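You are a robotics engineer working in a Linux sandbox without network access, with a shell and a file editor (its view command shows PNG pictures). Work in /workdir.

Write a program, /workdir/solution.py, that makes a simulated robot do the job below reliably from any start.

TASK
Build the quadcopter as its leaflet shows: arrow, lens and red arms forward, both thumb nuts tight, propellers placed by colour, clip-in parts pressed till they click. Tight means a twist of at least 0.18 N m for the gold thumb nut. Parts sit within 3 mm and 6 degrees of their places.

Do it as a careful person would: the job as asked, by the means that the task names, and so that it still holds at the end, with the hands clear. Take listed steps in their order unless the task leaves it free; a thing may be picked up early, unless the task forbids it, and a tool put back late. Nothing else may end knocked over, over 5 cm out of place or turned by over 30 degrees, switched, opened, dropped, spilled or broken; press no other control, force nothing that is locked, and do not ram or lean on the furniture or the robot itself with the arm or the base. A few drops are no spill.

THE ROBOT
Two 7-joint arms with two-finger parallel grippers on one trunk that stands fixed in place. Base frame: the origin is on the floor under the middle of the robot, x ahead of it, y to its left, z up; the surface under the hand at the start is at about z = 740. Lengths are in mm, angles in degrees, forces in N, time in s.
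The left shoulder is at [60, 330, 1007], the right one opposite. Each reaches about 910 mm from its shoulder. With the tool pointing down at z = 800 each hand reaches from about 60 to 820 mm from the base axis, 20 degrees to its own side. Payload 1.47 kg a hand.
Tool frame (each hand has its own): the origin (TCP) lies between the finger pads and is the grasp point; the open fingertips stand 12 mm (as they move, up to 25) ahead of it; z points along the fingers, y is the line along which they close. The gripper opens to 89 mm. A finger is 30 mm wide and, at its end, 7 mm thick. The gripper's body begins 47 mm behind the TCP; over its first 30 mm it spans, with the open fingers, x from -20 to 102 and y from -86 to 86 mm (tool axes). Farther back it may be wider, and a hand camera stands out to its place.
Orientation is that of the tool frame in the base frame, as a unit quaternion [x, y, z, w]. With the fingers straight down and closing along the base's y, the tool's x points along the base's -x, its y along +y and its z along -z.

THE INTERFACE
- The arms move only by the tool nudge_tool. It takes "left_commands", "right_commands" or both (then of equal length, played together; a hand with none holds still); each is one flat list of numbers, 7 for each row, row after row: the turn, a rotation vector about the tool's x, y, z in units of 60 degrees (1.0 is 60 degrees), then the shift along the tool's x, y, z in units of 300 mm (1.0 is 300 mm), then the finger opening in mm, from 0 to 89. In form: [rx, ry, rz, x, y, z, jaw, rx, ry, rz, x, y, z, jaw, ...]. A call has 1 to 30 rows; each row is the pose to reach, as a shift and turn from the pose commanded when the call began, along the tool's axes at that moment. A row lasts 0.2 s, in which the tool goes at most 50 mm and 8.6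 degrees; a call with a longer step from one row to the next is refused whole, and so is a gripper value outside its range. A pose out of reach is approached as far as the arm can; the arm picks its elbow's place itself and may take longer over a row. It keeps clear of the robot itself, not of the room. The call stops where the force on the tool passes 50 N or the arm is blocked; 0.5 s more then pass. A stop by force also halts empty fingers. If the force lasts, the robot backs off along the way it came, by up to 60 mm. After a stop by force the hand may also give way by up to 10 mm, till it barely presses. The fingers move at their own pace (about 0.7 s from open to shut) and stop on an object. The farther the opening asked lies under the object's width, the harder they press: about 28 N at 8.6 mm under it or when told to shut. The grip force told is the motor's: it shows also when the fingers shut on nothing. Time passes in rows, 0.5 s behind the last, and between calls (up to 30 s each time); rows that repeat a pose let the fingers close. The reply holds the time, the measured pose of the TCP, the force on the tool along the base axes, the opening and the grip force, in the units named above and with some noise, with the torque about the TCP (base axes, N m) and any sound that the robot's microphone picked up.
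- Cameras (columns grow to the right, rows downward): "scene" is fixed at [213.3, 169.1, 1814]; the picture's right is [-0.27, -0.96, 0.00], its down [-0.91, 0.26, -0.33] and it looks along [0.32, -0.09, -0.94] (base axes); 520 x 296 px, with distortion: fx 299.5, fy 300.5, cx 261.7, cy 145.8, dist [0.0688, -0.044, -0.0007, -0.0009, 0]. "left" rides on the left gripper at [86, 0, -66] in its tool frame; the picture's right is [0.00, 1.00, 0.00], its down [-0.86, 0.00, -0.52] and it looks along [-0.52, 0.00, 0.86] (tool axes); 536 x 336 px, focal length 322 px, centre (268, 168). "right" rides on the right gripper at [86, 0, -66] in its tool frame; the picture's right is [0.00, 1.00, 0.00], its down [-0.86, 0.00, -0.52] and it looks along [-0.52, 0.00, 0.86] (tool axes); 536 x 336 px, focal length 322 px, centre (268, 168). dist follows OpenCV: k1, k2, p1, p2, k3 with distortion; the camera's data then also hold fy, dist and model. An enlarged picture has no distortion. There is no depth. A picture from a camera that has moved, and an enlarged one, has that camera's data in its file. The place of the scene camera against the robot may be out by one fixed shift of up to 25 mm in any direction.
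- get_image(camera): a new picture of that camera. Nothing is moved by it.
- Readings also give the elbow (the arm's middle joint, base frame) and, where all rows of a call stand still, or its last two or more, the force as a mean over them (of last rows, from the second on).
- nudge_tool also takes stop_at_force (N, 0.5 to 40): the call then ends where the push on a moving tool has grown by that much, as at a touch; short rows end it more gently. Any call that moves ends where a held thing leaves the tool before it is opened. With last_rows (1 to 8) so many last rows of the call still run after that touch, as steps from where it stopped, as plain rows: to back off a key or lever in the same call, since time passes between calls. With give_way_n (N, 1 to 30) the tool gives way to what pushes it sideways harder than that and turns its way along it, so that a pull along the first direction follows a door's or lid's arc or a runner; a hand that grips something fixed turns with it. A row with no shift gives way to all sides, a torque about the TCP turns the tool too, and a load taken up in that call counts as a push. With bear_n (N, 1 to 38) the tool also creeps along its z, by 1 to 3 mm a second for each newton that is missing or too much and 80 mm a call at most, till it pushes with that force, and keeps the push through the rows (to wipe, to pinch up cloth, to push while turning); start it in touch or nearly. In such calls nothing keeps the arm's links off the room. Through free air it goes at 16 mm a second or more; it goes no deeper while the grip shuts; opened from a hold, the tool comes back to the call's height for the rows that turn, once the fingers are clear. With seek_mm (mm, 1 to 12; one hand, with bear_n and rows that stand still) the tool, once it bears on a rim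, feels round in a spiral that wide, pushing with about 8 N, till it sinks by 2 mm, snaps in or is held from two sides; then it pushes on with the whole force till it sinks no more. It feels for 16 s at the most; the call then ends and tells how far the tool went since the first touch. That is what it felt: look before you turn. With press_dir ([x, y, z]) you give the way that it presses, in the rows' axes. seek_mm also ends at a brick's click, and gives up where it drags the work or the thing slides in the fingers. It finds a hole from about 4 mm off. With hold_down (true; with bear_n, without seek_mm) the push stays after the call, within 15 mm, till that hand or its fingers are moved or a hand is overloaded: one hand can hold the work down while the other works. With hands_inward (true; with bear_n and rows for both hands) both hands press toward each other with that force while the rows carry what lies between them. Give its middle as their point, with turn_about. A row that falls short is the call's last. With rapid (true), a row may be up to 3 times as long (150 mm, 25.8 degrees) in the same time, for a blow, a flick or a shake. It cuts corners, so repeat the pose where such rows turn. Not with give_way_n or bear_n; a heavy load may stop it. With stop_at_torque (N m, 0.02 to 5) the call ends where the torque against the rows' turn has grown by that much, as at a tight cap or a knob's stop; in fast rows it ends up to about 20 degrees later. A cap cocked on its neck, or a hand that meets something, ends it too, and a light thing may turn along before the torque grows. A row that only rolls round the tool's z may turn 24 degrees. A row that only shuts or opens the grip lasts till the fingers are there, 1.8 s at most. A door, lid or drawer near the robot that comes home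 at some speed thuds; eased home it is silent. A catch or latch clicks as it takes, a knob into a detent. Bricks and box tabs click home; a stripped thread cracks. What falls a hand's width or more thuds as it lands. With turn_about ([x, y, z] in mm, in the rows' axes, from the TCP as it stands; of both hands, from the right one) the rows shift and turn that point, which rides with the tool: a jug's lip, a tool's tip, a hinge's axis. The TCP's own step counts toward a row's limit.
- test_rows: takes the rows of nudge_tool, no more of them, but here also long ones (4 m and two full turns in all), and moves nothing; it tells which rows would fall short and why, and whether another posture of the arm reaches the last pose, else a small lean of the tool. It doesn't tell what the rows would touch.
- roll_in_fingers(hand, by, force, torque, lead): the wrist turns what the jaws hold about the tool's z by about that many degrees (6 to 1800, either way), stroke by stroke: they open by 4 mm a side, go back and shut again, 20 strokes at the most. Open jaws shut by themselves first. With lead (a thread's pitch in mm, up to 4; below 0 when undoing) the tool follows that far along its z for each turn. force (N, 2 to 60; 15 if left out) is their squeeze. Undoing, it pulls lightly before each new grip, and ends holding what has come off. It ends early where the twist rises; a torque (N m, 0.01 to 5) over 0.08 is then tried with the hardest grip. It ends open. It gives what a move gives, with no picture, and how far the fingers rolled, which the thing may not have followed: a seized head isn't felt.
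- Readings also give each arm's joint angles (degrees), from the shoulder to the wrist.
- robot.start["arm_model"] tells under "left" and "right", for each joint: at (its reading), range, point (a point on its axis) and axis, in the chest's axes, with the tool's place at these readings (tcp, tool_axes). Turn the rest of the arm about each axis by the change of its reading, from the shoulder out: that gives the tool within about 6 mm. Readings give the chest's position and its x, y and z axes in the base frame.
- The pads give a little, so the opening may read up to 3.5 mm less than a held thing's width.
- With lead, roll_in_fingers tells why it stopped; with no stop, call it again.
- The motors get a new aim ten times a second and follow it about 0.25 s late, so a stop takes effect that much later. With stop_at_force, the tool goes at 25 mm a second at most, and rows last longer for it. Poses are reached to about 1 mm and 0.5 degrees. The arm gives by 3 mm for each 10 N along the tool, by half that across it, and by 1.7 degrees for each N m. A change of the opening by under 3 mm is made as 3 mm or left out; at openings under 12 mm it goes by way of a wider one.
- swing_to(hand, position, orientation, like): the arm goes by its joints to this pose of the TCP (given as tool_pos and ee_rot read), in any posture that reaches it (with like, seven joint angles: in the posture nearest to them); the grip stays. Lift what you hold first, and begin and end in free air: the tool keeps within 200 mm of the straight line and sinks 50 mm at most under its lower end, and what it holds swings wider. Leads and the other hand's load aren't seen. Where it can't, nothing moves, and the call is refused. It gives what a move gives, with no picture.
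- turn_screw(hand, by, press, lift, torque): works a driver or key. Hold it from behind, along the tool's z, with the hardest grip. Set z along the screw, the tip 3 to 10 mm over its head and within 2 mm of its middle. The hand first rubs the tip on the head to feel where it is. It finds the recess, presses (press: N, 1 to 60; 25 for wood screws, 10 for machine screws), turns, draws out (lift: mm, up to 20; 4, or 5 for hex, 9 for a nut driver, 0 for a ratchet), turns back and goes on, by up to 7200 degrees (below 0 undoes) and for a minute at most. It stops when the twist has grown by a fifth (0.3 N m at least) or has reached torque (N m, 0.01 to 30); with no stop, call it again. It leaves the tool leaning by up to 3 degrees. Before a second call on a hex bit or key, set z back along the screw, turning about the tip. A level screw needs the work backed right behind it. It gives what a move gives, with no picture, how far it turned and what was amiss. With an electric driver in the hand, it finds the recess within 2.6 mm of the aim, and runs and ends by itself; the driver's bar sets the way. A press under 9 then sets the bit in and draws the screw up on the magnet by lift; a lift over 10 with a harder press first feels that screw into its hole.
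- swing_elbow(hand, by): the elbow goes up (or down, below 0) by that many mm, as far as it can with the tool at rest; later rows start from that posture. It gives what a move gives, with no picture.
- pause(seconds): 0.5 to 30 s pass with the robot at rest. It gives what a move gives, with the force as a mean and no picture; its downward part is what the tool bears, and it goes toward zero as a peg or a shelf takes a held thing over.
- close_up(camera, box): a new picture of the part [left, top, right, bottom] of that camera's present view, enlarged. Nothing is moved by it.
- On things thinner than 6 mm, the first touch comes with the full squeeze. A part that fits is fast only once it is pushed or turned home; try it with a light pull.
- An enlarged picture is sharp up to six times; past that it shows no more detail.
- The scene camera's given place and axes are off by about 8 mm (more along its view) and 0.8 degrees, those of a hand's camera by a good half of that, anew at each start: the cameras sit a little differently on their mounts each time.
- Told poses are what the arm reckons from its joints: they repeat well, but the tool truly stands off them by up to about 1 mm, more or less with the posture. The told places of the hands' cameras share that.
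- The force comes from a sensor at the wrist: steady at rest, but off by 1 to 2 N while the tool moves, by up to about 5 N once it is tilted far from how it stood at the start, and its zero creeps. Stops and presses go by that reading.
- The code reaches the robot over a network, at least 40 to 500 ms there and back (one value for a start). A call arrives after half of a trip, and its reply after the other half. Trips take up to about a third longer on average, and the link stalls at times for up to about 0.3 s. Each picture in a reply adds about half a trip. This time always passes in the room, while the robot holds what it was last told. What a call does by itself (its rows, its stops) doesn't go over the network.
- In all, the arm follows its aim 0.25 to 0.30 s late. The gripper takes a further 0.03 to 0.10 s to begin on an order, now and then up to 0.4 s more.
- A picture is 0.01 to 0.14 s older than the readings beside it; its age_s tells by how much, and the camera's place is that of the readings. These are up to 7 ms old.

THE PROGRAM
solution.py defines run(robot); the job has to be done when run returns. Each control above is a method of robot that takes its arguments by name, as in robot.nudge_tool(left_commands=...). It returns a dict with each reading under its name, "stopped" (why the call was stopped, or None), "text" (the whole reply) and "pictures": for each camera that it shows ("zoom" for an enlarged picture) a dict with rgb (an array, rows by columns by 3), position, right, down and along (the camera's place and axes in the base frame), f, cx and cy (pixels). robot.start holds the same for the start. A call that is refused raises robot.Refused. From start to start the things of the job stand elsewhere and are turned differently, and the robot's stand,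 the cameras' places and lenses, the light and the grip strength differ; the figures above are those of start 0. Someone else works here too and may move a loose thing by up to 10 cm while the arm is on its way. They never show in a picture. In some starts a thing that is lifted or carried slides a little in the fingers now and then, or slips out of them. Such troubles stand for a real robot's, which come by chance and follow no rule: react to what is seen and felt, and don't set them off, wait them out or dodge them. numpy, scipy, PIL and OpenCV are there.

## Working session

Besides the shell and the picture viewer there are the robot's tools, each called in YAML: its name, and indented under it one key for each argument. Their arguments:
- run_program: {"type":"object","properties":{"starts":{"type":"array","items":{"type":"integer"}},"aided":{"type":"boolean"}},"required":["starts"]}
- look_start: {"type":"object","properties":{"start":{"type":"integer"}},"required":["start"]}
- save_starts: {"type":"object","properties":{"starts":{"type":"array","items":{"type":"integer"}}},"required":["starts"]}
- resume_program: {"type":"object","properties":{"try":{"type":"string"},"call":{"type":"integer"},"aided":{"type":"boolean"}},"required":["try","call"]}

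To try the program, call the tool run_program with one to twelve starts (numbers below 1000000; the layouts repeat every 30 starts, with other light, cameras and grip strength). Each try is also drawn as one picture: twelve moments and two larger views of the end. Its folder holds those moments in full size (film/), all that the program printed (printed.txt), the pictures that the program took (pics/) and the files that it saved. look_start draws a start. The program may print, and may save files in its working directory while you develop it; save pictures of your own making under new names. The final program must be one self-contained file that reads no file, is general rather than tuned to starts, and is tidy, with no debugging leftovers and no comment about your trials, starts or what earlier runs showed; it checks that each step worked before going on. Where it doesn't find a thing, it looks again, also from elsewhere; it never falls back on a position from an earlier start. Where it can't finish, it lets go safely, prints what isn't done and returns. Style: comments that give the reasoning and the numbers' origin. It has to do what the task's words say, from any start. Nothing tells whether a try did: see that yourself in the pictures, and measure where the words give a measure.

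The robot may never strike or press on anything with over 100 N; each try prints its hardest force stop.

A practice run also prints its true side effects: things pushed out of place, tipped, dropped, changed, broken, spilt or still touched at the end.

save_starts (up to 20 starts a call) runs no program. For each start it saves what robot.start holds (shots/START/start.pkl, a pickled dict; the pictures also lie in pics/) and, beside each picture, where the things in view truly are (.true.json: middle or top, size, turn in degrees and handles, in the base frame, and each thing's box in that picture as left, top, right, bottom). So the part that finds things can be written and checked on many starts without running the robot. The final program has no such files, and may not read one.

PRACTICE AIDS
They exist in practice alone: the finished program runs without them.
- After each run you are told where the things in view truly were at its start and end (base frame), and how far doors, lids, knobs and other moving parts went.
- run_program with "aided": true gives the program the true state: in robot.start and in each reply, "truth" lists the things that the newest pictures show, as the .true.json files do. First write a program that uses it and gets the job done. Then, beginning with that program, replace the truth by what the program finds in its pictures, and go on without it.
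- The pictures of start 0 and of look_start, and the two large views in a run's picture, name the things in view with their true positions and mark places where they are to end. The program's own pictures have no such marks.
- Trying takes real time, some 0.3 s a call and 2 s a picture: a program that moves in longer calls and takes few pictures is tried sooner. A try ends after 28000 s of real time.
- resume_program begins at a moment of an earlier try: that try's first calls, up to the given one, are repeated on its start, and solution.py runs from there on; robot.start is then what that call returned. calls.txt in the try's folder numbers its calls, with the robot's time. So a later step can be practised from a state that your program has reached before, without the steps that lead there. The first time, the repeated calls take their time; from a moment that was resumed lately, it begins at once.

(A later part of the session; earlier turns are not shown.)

```bash
cd /workdir; sed -n 1,700p solution.py
```

```text
"""Builds the quadcopter of the leaflet with two arms and their hand cameras.

The hand cameras survey the bench and are calibrated on the hub plate. Each part is found by
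laying the outline of its model on the edges in the pictures. The hub is drawn to where both
hands reach it. Then, in the leaflet's order, each part is picked up (and laid down or handed over
for a better hold if need be), measured in the fingers, aimed at its seat in one picture that shows
both, and pressed on. Clicks, heights, twists and pictures tell whether a step has worked; if it
hasn't, the hands are emptied, the bench is surveyed anew and the step is tried again.
"""
import functools
import heapq
import itertools
import re

import cv2
import numpy as np
from scipy.optimize import least_squares
from scipy.spatial import ConvexHull, cKDTree
from scipy.spatial.transform import Rotation

# ---------------------------------------------------------------------------
# Poses are 4 x 4 matrices; lengths are in mm and angles in degrees.
# ---------------------------------------------------------------------------
X, Y, Z = np.eye(3)


def pose(p=(0, 0, 0), R=None):
    T = np.eye(4)
    T[:3, 3] = p
    if R is not None:
        T[:3, :3] = R
    return T


def shift(x=0.0, y=0.0, z=0.0):
    return pose((x, y, z))


def turn(axis, degrees):
    return pose(R=cv2.Rodrigues(np.radians(degrees) * unit(axis))[0])


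def inv(T):
    return pose(-T[:3, :3].T @ T[:3, 3], T[:3, :3].T)


def carry(T, points):
    return np.asarray(points, float) @ T[:3, :3].T + T[:3, 3]


def norm(v):
    return np.linalg.norm(v, axis=-1)


def unit(v):
    v = np.asarray(v, float)
    return v / np.maximum(norm(v), 1e-12)[..., None]


def twist(T):
    """A pose as six numbers: rotation vector (radians), then shift."""
    return np.r_[Rotation.from_matrix(T[:3, :3]).as_rotvec(), T[:3, 3]]


def untwist(v):
    return pose(v[3:], cv2.Rodrigues(np.array(v[:3], float))[0])


def angle_between(a, b):
    return np.degrees(np.arccos(np.clip(unit(a) @ unit(b), -1, 1)))


def gap(A, B):
    """Distance and angle between two poses."""
    v = twist(inv(A) @ B)
    return norm(v[3:]), np.degrees(norm(v[:3]))


def heading(v):
    return np.degrees(np.arctan2(v[1], v[0]))


def wrap(degrees):
    return (degrees + 180) % 360 - 180


def turned_about(T, point, rotation):
    """T turned about a point, by a rotation given in the outer frame."""
    return pose(point) @ rotation @ pose(-np.asarray(point)) @ T


def swing(a, b):
    """The least rotation that takes direction a to direction b."""
    axis = np.cross(unit(a), unit(b))
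    if norm(axis) < 1e-9:
        axis = np.cross(a, X if abs(unit(a)[0]) < 0.9 else Y)
    return turn(axis, angle_between(a, b))


class Shape:
    """A union of convex solids, each given as (colour, corner points).

    It serves the vision (outlines and what hides them) and the planning
    (what a finger would touch) alike.
    """

    def __init__(self, solids):
        self.solids = [(colour, np.asarray(points, float)) for colour, points in solids]
        self.colours = [colour for colour, _ in solids]
        planes, self.first, samples = [], [], []
        for index, (_, points) in enumerate(self.solids):
            hull = ConvexHull(points)
            self.first.append(sum(map(len, planes)))
            _, faces = np.unique(hull.equations.round(4), axis=0, return_index=True)
            planes.append(hull.equations[faces])
            for i, neighbours in enumerate(hull.neighbors):
                for k, j in enumerate(neighbours):
                    n1, n2 = hull.equations[i, :3], hull.equations[j, :3]
                    if j < i or n1 @ n2 > 0.9999:
                        continue
                    a, b = points[np.delete(hull.simplices[i], k)]
                    count = max(1, round(norm(b - a) / 2.0))
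                    samples += [np.r_[a + (b - a) * (m + 0.5) / count, unit(b - a), n1, n2,
                                      norm(b - a) / count, index] for m in range(count)]
        self.planes = np.vstack(planes).astype(np.float32)
        # One row for every 2 mm of edge: place, direction, both faces' normals, length, solid.
        self.edges = np.array(samples)
        self.points = np.vstack([points for _, points in self.solids])
        self.low, self.high = self.points.min(0), self.points.max(0)
        self.middle = (self.low + self.high) / 2
        self.radius = norm(self.points - self.middle).max()
        probes = np.vstack([self.points, self.edges[:, :3]])
        self.probes = probes[np.unique(np.round(probes / 2), axis=0, return_index=True)[1]]

    def cast(self, eye, rays):
        """For each ray from the eye: distance to the first solid hit (or inf) and its index."""
        slope = rays.astype(np.float32) @ self.planes[:, :3].T
        slope[np.abs(slope) < 1e-7] = 1e-7
        along = -(self.planes[:, :3] @ eye + self.planes[:, 3]).astype(np.float32) / slope
        enter = np.maximum.reduceat(np.where(slope < 0, along, -np.inf), self.first, axis=1)
        leave = np.minimum.reduceat(np.where(slope > 0, along, np.inf), self.first, axis=1)
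        enter = np.where((enter < leave) & (enter > 0), enter, np.inf)
        return enter.min(1), enter.argmin(1)

    def clearance(self, points):
        """A lower bound of each point's distance from the shape; negative inside."""
        heights = points.astype(np.float32) @ self.planes[:, :3].T + self.planes[:, 3]
        return np.maximum.reduceat(heights, self.first, axis=1).min(1)


def room(shape, T, others, enough=8.0):
    """The least distance from a shape at T to any of the other (shape, pose) pairs, up to enough."""
    least = enough
    for other, place in others:
        into = inv(place) @ T
        if norm(carry(into, shape.middle) - other.middle) < shape.radius + other.radius + least:
            for solid, points in ((other, carry(into, shape.probes)), (shape, carry(inv(into), other.probes))):
                near = points[np.all((points > solid.low - least) & (points < solid.high + least), axis=1)]
                if len(near):
                    least = min(least, float(solid.clearance(near).min()))
    return least


def lowest(shape, T):
    return carry(T, shape.points)[:, 2].min()


def prism(outline, z0, z1):
    return [(x, y, z) for x, y in outline for z in (z0, z1)]


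def rectangle(width, length, x=0.0, y=0.0, corner=0.0):
    """Outline of a rectangle, with rounded corners of that radius."""
    if not corner:
        return [(x + a * width / 2, y + b * length / 2) for a in (-1, 1) for b in (-1, 1)]
    return [(x + a * (width / 2 - corner + corner * np.cos(t)), y + b * (length / 2 - corner + corner * np.sin(t)))
            for a in (-1, 1) for b in (-1, 1) for t in np.radians([0, 30, 60, 90])]


def circle(diameter, x=0.0, y=0.0, sides=20):
    # The polygon is made a little larger, so that it is as often outside the circle as inside.
    r = diameter / 2 * (1 + (np.pi / sides) ** 2 / 3)
    return [(x + r * np.cos(t), y + r * np.sin(t)) for t in np.arange(sides) * 2 * np.pi / sides]


def bevelled(outline, z0, z1, bevel):
    """A prism whose top edge is broken by that much."""
    outline = np.array(outline)
    middle, half = outline.mean(0), np.ptp(outline, axis=0) / 2
    return prism(outline, z0, z1 - bevel) + prism(middle + (outline - middle) * (1 - bevel / half), z1, z1)[::2]


def walls(width, length, thickness, z0, z1, y=0.0):
    """The four walls of an open teal frame with these outer measures."""
    return [("teal", prism(outline, z0, z1)) for s in (-1, 1) for outline in (
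        rectangle(thickness, length, s * (width - thickness) / 2, y),
        rectangle(width, thickness, 0, y + s * (length - thickness) / 2))]


# ---------------------------------------------------------------------------
# The kit. All measures were taken from enlarged pictures of its parts. Each part's z points up
# and its y forward when it is in place, and its origin lies in its underside.
# ---------------------------------------------------------------------------
def disc(diameter, z, x=0.0, y=0.0):
    """A hole's mouth, as a flat mark."""
    return "hole", prism(circle(diameter, x, y, 12), z, z + 0.02)


def level(outline, z):
    return [(x, y, z) for x, y in outline]


def hub_solids():
    plate = [prism(outline, 8.6, 12) for outline in (
        rectangle(79.8, 60), rectangle(59.7, 131.7, corner=4), rectangle(37.7, 204.6, 0, 2.5, 4))]
    plate += [carry(turn(Z, a), prism(rectangle(29.7, 137.6, corner=4), 8.6, 12)) for a in (45, -45)]
    pins = [carry(turn(Z, a), prism(circle(5, r, 0, 8), 12, 29)) for a in (45, 135, 225, 315) for r in (37.5, 58.5)]
    studs = [prism(circle(6, 0, y, 8), 12, 48.5) for y in (-56, 56)]
    return ([("black", solid) for solid in plate] + [("steel", solid) for solid in pins + studs]
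            + walls(36.55, 36.55, 1.85, 12, 17.3) + walls(32.7, 28.5, 2.95, 12, 21.5, 90)
            + [("teal", prism(circle(17.7, 0, -87), 12, 33.2)), disc(8.3, 33.2, 0, -87),
               ("white", prism([(-8.3, 25.8), (8.3, 25.8), (0, 44.5)], 12, 12.8)),
               ("foot", prism(rectangle(14, 186), 0, 8.6))])


def arm_solids(colour):
    """x runs outward; the holes at -62.5 and -41.5 go on the pins, the motor stands at 50."""
    beam = prism([(-34.6, -9), (-34.6, 9)], 15, 34) + prism([(38, -9), (38, 9)], 22.6, 34)
    dots = [("copper", carry(shift(50) @ turn(Z, a), prism(circle(3.9, 8.85, 0, 10), 52.4, 52.42))) for a in range(0, 360, 60)]
    return [(colour, prism(rectangle(35.2, 21.9, -52.2, 0, 2), 12.1, 34)), (colour, beam),
            (colour, prism(circle(31.6, 50), 23.5, 34)), ("foot", prism(rectangle(8, 10, 51), 0, 23.5)),
            ("steel", prism(circle(26, 50), 34, 37.6)), ("black", prism(circle(27.4, 50), 37.6, 48.9)),
            ("pale", prism(circle(27.4, 50), 48.9, 49.7) + level(circle(22.7, 50), 52.4)),
            ("steel", prism(circle(5, 50, 0, 8), 52.4, 62)), disc(5.7, 34, -62.5), disc(5.7, 34, -41.5)] + dots


BLADE_LEVEL = 5.25  # 2 mm under the middle of a propeller's hub, which alone tells its top from its underside


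def propeller_solids(colour, hand):
    """The blades lie along x; hand is the sense of their pitch."""
    stations = [(7, 6.6, 4), (13, 9.2, 4.6), (20, 16.1, 6.3), (28, 18.5, 5.5), (40, 16.4, 3.6), (58, 11.1, 1.6),
                (76, 5.9, 0.7)]  # radius, chord, rise across the chord
    cuts = [[(r, u * chord / 2, BLADE_LEVEL + hand * u * rise / 2 + v / 2) for u in (-1, 1) for v in (-1, 1)]
            for r, chord, rise in stations]
    blades = [(colour, carry(turn(Z, a), cuts[i] + cuts[i + 1])) for a in (0, 180) for i in range(len(cuts) - 1)]
    return [(colour, bevelled(circle(15.6), 0, 14.5, 0.3)), disc(5.2, 14.5), disc(5.2, -0.02)] + blades


def plate_solids():
    corners = [(45.9, 43.5), (44.2, 47), (17.3, 66.8), (14.3, 67.8)]
    outline = [(a * x, b * y) for a in (-1, 1) for b in (-1, 1) for x, y in corners]
    return [("black", prism(outline, 0, 3))] + walls(41.05, 74.9, 3.1, 3, 14)


def controller_solids():
    return [("dark", bevelled(rectangle(32, 32, corner=3), 0, 16, 1)), ("green", prism(rectangle(32, 32, corner=3), -0.02, 0)),
            ("white", prism([(-9.2, 0.9), (9.2, 0.9), (0, 13.1)], 16, 16.02)),
            ("white", prism(rectangle(6.2, 9, 0, -3.6), 16, 16.02))]


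def battery_solids():
    def piece(width, height, y0, y1):
        return carry(shift(z=13) @ turn(X, -90), prism(rectangle(width, height, corner=2), y0, y1))
    return [("gold", piece(34.3, 26.4, -27, 27)), ("black", piece(33.7, 26, 27, 33.8)),
            ("black", piece(33.7, 26, -33.8, -27))]


def camera_solids():
    lens = carry(shift(z=20.5) @ turn(X, -90), prism(circle(13.8), 10, 20.8))
    return [("blue", bevelled(rectangle(25.7, 21.7, corner=2), 0, 30.2, 1)), ("black", lens)]


def nut_solids():
    return [("gold", prism(circle(25.7), 12, 21.7)), ("gold", prism(circle(15.9), 0.2, 12)),
            disc(6.6, 21.7), disc(6.6, 0.18)]


def mast_solids():
    return [("black", prism(circle(7.5, sides=12), 1, 71) + level(circle(5.5, sides=12), 0)),
            ("black", level(circle(7.5, sides=12), 66.6) + level(circle(15.2, sides=12), 71.1)),
            ("black", prism(circle(43.6), 71.1, 81.4) + level(circle(37.7), 84.4))]


def arm_board_solids():
    """With the block for the arms' roots and two rails for the top plate."""
    return [("wood", prism(rectangle(330, 170, corner=4), 0, 8)), ("wood", prism(rectangle(216, 42, -49, -51), 8, 20)),
            ("wood", prism(rectangle(86, 10, 111, 35), 8, 18)), ("wood", prism(rectangle(86, 10, 111, -35), 8, 18))]


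def propeller_board_solids():
    """With four pegs on spacers and a holder for the mast."""
    solids = [("wood", prism(rectangle(330, 180, corner=4), 0, 8)), ("wood", prism(circle(24, 130, -60, 12), 8, 28))]
    for x in (-140, -90, -40, 10):
        solids += [("wood", prism(circle(14, x, 0, 8), 8, 14)), ("steel", prism(circle(4, x, 0, 6), 14, 25))]
    return solids


class Pinch:
    """A place where the fingers can take a part.

    middle and half give the box of the part that lies between the pads, across the line along
    which they close. cost ranks the pinches of a part; only a firm one can press the part home.
    """

    def __init__(self, middle, across, width, half, cost=0.0, firm=True):
        self.middle, self.across, self.width = np.array(middle, float), unit(across), width
        self.half, self.cost, self.firm = np.array(half, float), cost, firm


class Kind:
    """A kind of part.

    keys: the colours by which it is first noticed. rests: the part's directions that can point up
    when it lies still, the usual one first. folds: how many turns about z look the same (0 for a
    round part).
    """

    def __init__(self, name, solids, keys, count, rests, folds, pinches=()):
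        self.name, self.shape, self.keys, self.count = name, Shape(solids), keys.split(), count
        self.rests, self.folds, self.pinches = unit(rests), folds, pinches
        # On top of other things it may also lie on an edge or upside down, though hardly on end.
        ups = unit([v for v in itertools.product((0, 1, -1), repeat=3)
                    if 0 < np.abs(v).sum() < 3 and (folds or v[0] >= v[1] == 0)])
        self.tumbles = [*self.rests] + [up for up in ups
                                        if np.ptp(self.shape.points @ up) < 80 and (self.rests @ up).max() < 0.9]


def all_round(z, width, half, cost=0.0, firm=True):
    return [Pinch((0, 0, z), carry(turn(Z, a), Y), width, (0, 0, half), cost, firm) for a in range(0, 180, 15)]


HUB_PINCHES = [Pinch((0, 0, 10.3), X, 80, (0, 15, 1.7)), Pinch((0, -84, 10.3), X, 37.7, (0, 15, 1.7), 2),
               Pinch((0, 86, 10.3), X, 37.7, (0, 15, 1.7), 2)]
PLATE_PINCHES = ([Pinch((0, y, 9), X, 41, (0, 15, 5), abs(y) / 25) for y in (0, -14, 14, -28, 28)]
                 + [Pinch((x, 0, 9), Y, 75, (8, 0, 5), 0.5 + abs(x) / 25) for x in (0, -13, 13)]
                 + [Pinch((0, y, 1.5), Z, 3, (12, 8, 0), 2, False) for y in (-58, 58)])
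< truncated lines 338-440 >
... 0.08, 0.16),
    "red": lambda h, s, v: band(wrap(h), -25, 8, 4) * ramp(s, 0.3, 0.5) * ramp(v, 0.2, 0.35),
    "orange": lambda h, s, v: band(wrap(h), 7, 26, 3) * ramp(s, 0.3, 0.5) * ramp(v, 0.5, 0.8),
    "copper": lambda h, s, v: band(h, 12, 55, 5) * ramp(s, 0.2, 0.35) * ramp(v, 0.25, 0.4),
    "gold": lambda h, s, v: band(h, 30, 62, 4) * ramp(s + np.clip(h - 34, 0, 12) / 30, 0.6, 0.72) * ramp(v, 0.25, 0.4),
    "white": lambda h, s, v: ramp(s, 0.3, 0.18) * ramp(v, 1.1, 1.3),
    "pale": lambda h, s, v: ramp(s, 0.42, 0.3) * ramp(v, 0.3, 0.55),
    "black": lambda h, s, v: ramp(v, 0.62, 0.42) * ramp(s * v, 0.2, 0.12),
    "dark": lambda h, s, v: ramp(v, 1.15, 0.7) * ramp(s * v, 0.2, 0.12),
    "wood": lambda h, s, v: band(h, 24, 42, 3) * band(s, 0.25, 0.58, 0.04) * ramp(v, 0.3, 0.5),
    "paper": lambda h, s, v: band(h, 15, 60, 5) * band(s, 0.07, 0.26, 0.02) * ramp(v, 0.8, 1.0),
    "hole": lambda h, s, v: ramp(v, 1.2, 0.7),
    # A dark patch under 61 pixels wide on a brighter ground: not a shadow, which is wide or soft.
    "blot": lambda h, s, v: (ramp(v / cv2.morphologyEx(v + 0.01, cv2.MORPH_CLOSE, np.ones((61, 61))), 0.85, 0.7)
                             * LOOKS["dark"](h, s, v)),
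    "bench": lambda h, s, v: ramp(s, 0.2, 0.12) * band(v, 0.45, 1.3, 0.05),
    # White as it may look anywhere, also in the shadow of the hand.
    "lit": lambda h, s, v: ramp(s, 0.35, 0.2) * (0.6 * ramp(v, 0.25, 0.45) + 0.4 * ramp(v, 1.1, 1.3)),
}
# Greys: whether they are brighter or darker than what lies round them.
NEUTRAL = {"white": 1, "black": -1, "dark": -1, "hole": -1, "pale": 0}
DARK = ["black", "dark"]
# What a pixel of that colour counts when a whole part is matched; unlisted colours count 1.
TELLING = {"black": 0.6, "dark": 0.4, "pale": 0, "copper": 0, "hole": 0, "steel": 0, "foot": 0}


class Picture:
    """A picture with the pose of its camera (axes: right, down, along)."""

    def __init__(self, data, correction, grey):
        self.f, self.centre = data["f"], np.array([data["cx"], data["cy"]])
        axes = np.array([data["right"], data["down"], data["along"]]).T
        self.told = pose(data["position"], Rotation.from_matrix(axes).as_matrix())
        self.camera, self.tool = self.told @ correction, self.told @ inv(LENS)
        self.raw, self.size = data["rgb"], np.array(data["rgb"].shape[1::-1])
        self.hands, self.blockers = [], []  # (shape, pose) of the fingers, and of all else that may hide a part
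        self.balance(grey)

    def balance(self, grey):
        self.rgb = self.raw.astype(np.float32) / np.float32(grey)
        self.smooth = cv2.GaussianBlur(self.rgb, (0, 0), 0.8)
        self.hsv = cv2.split(cv2.cvtColor(self.smooth, cv2.COLOR_RGB2HSV))
        self.maps = {}

    def likeness(self, colour):
        if colour not in self.maps:
            like = LOOKS[colour](*self.hsv)
            if colour == "gold":  # a nut's flat faces can glare so that no colour is left in them
                like = np.maximum(like, ramp(self.raw[..., :2].min(2).astype(float), 240, 250))
            self.maps[colour] = like.astype(np.float32)
        return self.maps[colour]

    def project(self, points):
        """Pixels (counted so that the first pixel's middle is 0) and depths of base-frame points."""
        local = carry(inv(self.camera), points)
        depth = np.maximum(local[..., 2], 1e-3)
        return local[..., :2] / depth[..., None] * self.f + self.centre - 0.5, depth

    def rays(self, pixels):
        flat = (np.asarray(pixels, float) + 0.5 - self.centre) / self.f
        return unit(np.concatenate([flat, np.ones_like(flat[..., :1])], -1)) @ self.camera[:3, :3].T

    def on_level(self, pixels, z):
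        rays, eye = self.rays(pixels), self.camera[:3, 3]
        return eye + rays * ((z - eye[2]) / rays[..., 2:])

    def shows(self, pixels, margin=0):
        return np.all((pixels >= margin) & (pixels <= self.size - 1 - margin), axis=-1)


def sample(image, pixels):
    pixels = pixels.astype(np.float32)
    return cv2.remap(image, pixels[..., 0], pixels[..., 1], cv2.INTER_LINEAR, borderMode=cv2.BORDER_REPLICATE)


def in_line(other, shape, into, eye):
    """Whether the balls round two shapes overlap as seen from the eye; into leads to the other's frame."""
    sight, aside = shape.middle - eye, carry(inv(into), other.middle) - eye
    share = max(0, aside @ sight / (sight @ sight))
    return norm(aside - share * sight) < other.radius + share * shape.radius


def outline(shape, T, picture):
    """The points of a shape where the picture should show a change of colour.

    These are the rims of its solids as seen from the camera. Two rays, just inside and just
    outside each, tell whether it is in view and which colours meet there. White sides lie in
    shade and look like the bench, so of white solids the rims of the lit faces are taken.
    """
    eye, colours = carry(inv(T), picture.camera[:3, 3]), np.array(shape.colours)
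    edges = shape.edges
    normals = edges[:, 6:12].reshape(-1, 2, 3)
    counts = ((edges[:, None, :3] - eye) * normals).sum(2) < 0
    white = colours[edges[:, 13].astype(int)] == "white"
    counts[white] &= normals[white] @ T[2, :3] > 0.6
    rim = (counts[:, 0] != counts[:, 1]) & picture.shows(picture.project(carry(T, edges[:, :3]))[0], 3)
    edges, white, face = edges[rim], white[rim], counts[rim].argmax(1)
    near, far = (normals[rim][np.arange(len(edges)), k] for k in (face, 1 - face))
    view = edges[:, :3] - eye
    across = np.cross(unit(view), edges[:, 3:6])
    length = edges[:, 12] * norm(across)
    outward = far - near * (near * far).sum(1, keepdims=True)
    across = unit(across) * np.sign((across * outward).sum(1))[:, None]
    rays = unit(np.vstack([view - 0.2 * across, view + 0.2 * across]))
    reach, solid = shape.cast(eye, rays)
    colour = np.where(np.isfinite(reach), colours[solid], "")
    own = colours[edges[:, 13].astype(int)]
    count, distance = len(edges), norm(view)
    beyond = eye + rays[count:] * np.minimum(reach[count:], 1e4)[:, None]
    drops = white & (np.abs(((beyond - edges[:, :3]) * near).sum(1)) > 0.05)
    keep = (colour[:count] == own) & (reach[:count] > distance - 8) & ((colour[count:] != own) | drops)
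    keep &= np.isin(own, list(LOOKS)) & (length > 0.1) & (reach[count:] > distance - 1.5)
    index, backdrop, faint = np.flatnonzero(keep), reach[count:].copy(), np.zeros(count, bool)
    for other, place in picture.hands + picture.blockers:
        into = inv(place) @ T
        if not len(index) or not in_line(other, shape, into, eye):
            continue
        # A wider berth here: the other thing's place is known less well than the shape itself.
        beside = unit(np.vstack([view[index] + s * 0.8 * across[index] for s in (-1, 1)]))
        depth, solid = (v.reshape(2, -1) for v in other.cast(carry(into, eye), beside @ into[:3, :3].T))
        nearer = depth[1] < backdrop[index]
        backdrop[index[nearer]] = depth[1, nearer]
        faint[index[nearer]] = np.isin(np.array(other.colours)[solid[1, nearer]], DARK) & np.isin(own[index[nearer]], DARK)
        index = index[depth.min(0) > distance[index] - 1]
    # Black before black shows no edge, and a search for it would only find some other one.
    index = index[~faint[index]]
    return edges[index, :3], across[index], length[index], own[index], colour[count:][index]


def find_edges(shape, T, picture, reach):
    """Seeks each point of the outline within reach (mm) across its edge.

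    A find is a plane through the camera in which the point has to lie. Returned are the points
    (shape's frame), the planes' normals (base frame), each point's length of edge and how
    clearly it was found (0 to 1).
    """
    points, across, length, inside, outside = outline(shape, T, picture)
    if not len(points):
        return points, across, length, length
    pixels, depth = picture.project(carry(T, points))
    normal = unit(picture.project(carry(T, points + 0.1 * across))[0] - pixels)
    tangent = normal[:, ::-1] * (1, -1)
    scale = picture.f / np.median(depth)
    half = int(np.clip(reach * scale, 3, 60))
    side = int(np.clip(0.6 * scale, 2, 4))
    steps = np.arange(-half - side, half + side + 1)
    line = pixels[:, None] + steps[None, :, None] * normal[:, None]
    offsets = [t * tangent[:, None] * np.clip(0.4 * scale, 0.7, 2.5) for t in (-1, 0, 1)]
    # The square root evens out the contrast of dark and bright edges.
    profile = np.sqrt(sum(sample(picture.smooth, line + offset) for offset in offsets) / 3 + 0.02)
    slope = norm(profile[:, side + 1:1 - side] - profile[:, side - 1:-side - 1])
    fits = np.zeros_like(slope)
    for colour, beyond in set(zip(inside, outside)):
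        rows = (inside == colour) & (outside == beyond)
        like = sample(picture.likeness("lit" if colour == "white" else colour), line[rows])
        within, without = like[:, :-2 * side], like[:, 2 * side:]
        if colour in NEUTRAL:
            # Greys can't be told from the bench by their hue; the step's sign has to serve.
            step = (profile[rows, :-2 * side] - profile[rows, 2 * side:]).mean(2) * NEUTRAL[colour]
            fits[rows] = within * (ramp(step, 0.0, 0.06) if NEUTRAL[colour] else 1)
            if colour == "white":
                fits[rows] = np.maximum(fits[rows], within * ramp(without, 0.3, 0.1))
        else:
            fits[rows] = within * (1 - 0.85 * without)
        if beyond in LOOKS and beyond != "white":
            fits[rows] *= 0.3 + 0.7 * sample(picture.likeness(beyond), line[rows])[:, 2 * side:]
    peak = np.zeros_like(slope, bool)
    peak[:, 1:-1] = (slope[:, 1:-1] >= slope[:, :-2]) & (slope[:, 1:-1] > slope[:, 2:])
    clear = peak * fits * slope / (slope + 0.03) * ramp(slope, 0.01, 0.025) * picture.shows(line[:, side:-side], 1)
    best = np.clip((clear * (1 - 0.5 * (steps[side:-side] / half) ** 2)).argmax(1), 1, 2 * half - 1)
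    rows = np.arange(len(points))
    a, b, c = (slope[rows, best + k] for k in (-1, 0, 1))
    found = pixels + normal * (best - half + np.clip(0.5 * (a - c) / np.minimum(a - 2 * b + c, -1e-6), -1, 1))[:, None]
    planes = unit(np.cross(picture.rays(found - tangent), picture.rays(found + tangent)))
    planes *= np.sign((planes * (across @ T[:3, :3].T)).sum(1))[:, None]
    return points, planes, length, clear[rows, best]


class Fit:
    """A fitted pose: T, its information matrix (shape's frame), and the length and share of
    the outline that lies on edges of the pictures."""

    def __init__(self, T, information, matched, expected):
        self.T, self.information = T, information
        self.matched, self.expected, self.share = matched, expected, matched / max(expected, 1e-6)
        self.merit = self.share * np.sqrt(matched)


def stiffness(degrees, mm, point=(0, 0, 0), axes=np.eye(3)):
    """Information matrix of a pose whose turn, and the place of one point, are known to within these spreads.

    They are one number or three each, for the rows of axes.
    """
    a, b, c = point
    lever = np.block([[axes, np.zeros((3, 3))], [axes @ [[0, c, -b], [-c, 0, a], [b, -a, 0]], axes]])
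    return lever.T @ np.diag(np.r_[np.radians(degrees) * np.ones(3), mm * np.ones(3)] ** -2.0) @ lever


def fit_pose(shape, T, pictures, prior, reaches=(4, 2, 1)):
    """Moves the shape from T until its outline lies on the pictures' edges.

    prior is the information matrix of the first T, in the shape's frame.
    """
    # Blur makes a part look a little fatter or thinner, which would pass for nearness. So how far
    # all edges lie out, counted in their spreads, is a seventh unknown.
    first, swell, known = T, 0.0, np.diag([0.0] * 6 + [0.5])
    known[:6, :6] = prior
    for reach in reaches:
        finds = [(picture, find_edges(shape, T, picture, reach)) for picture in pictures]
        points, planes, length, clear = (np.concatenate([find[k] for _, find in finds]) for k in range(4))
        eyes = np.vstack([np.tile(picture.camera[:3, 3], (len(find[0]), 1)) for picture, find in finds])
        pixel = np.concatenate([norm(carry(T, find[0]) - picture.camera[:3, 3]) / picture.f for picture, find in finds])
        # An edge is good to a third of a pixel, and the models to about 0.15 mm; the errors
        # along 10 mm of one edge are taken to be one and the same.
        spread = np.hypot(0.15, 0.35 * pixel)
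        for soften in (0.5, 0.3, 0.15, 0.08):
            miss = ((carry(T, points) - eyes) * planes).sum(1) + swell * spread
            local = planes @ T[:3, :3]
            J = np.c_[np.cross(points, local), local, spread]
            weight = clear * length / 10 / spread ** 2 / (1 + (miss / (1.5 * spread + soften * reach)) ** 2) ** 2
            information = (J.T * weight) @ J
            step = np.linalg.solve(information + known, -(J.T * weight) @ miss - known @ np.r_[twist(inv(first) @ T), swell])
            T, swell = T @ untwist(step[:6]), np.clip(swell + step[6], -1.5, 1.5)
    miss = ((carry(T, points) - eyes) * planes).sum(1) + swell * spread
    matched = (length * ramp(clear, 0.05, 0.3) * ramp(np.abs(miss), 3.5 * spread, 2 * spread)).sum()
    information = information[:6, :6] - np.outer(information[6, :6], information[6, :6]) / (information + known)[6, 6]
    return Fit(T, information, matched, length.sum())


def paint(shape, T, picture, scale, values, canvas, origin=(0, 0)):
    """Draws a shape's solids, lowest first, each with the value of its colour."""
    eye = picture.camera[:3, 3]
    corners = [carry(T, points) for _, points in shape.solids]
    ends = np.cumsum([len(points) for points in corners])
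    pixels = np.split((picture.project(np.vstack(corners))[0] + 0.5) * scale - 0.5 - origin, ends[:-1])
    toward = unit(unit(eye - T[:3, 3]) + 2 * Z)
    for i in np.argsort([points.mean(0) @ toward for points in corners]):
        if shape.colours[i] in values:
            hull = cv2.convexHull(np.clip(pixels[i] * 16, -1e6, 1e6).astype(np.int32))
            cv2.fillConvexPoly(canvas, hull, values[shape.colours[i]], shift=4)
    return canvas


def cover(picture, items, margin, colours=None):
    """Mask of the pixels that these (shape, pose) pairs, or their solids of these colours, hide; widened by margin."""
    mask = np.zeros(picture.size[::-1], np.uint8)
    for shape, T in items:
        if carry(inv(picture.camera) @ T, shape.middle)[2] > 20:
            paint(shape, T, picture, 1.0, dict.fromkeys(colours or shape.colours, 1), mask)
    return cv2.dilate(mask, np.ones((2 * margin + 1,) * 2, np.uint8))


def lying(kind, up, yaw, x, y, floor):
    """The pose of a part that rests on the floor with its middle over (x, y)."""
    T = turn(Z, yaw) @ swing(up, Z)
    T[:3, 3] = np.array([x, y, 0]) - carry(T, kind.shape.middle)
    T[2, 3] += floor - carry(T, kind.shape.points)[:, 2].min()
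    return T


def match_coarse(kind, picture, spot, radius, floor, hidden, rests):
```

```bash
cd /workdir; grep -n -i "trial\|earlier run\|start [0-9]\|starts\b\|practice\|was seen\|observed\|TODO\|debug" solution.py
```

```text
1993:            raise Trouble(f"the {kind.name} isn't where it was seen")
```

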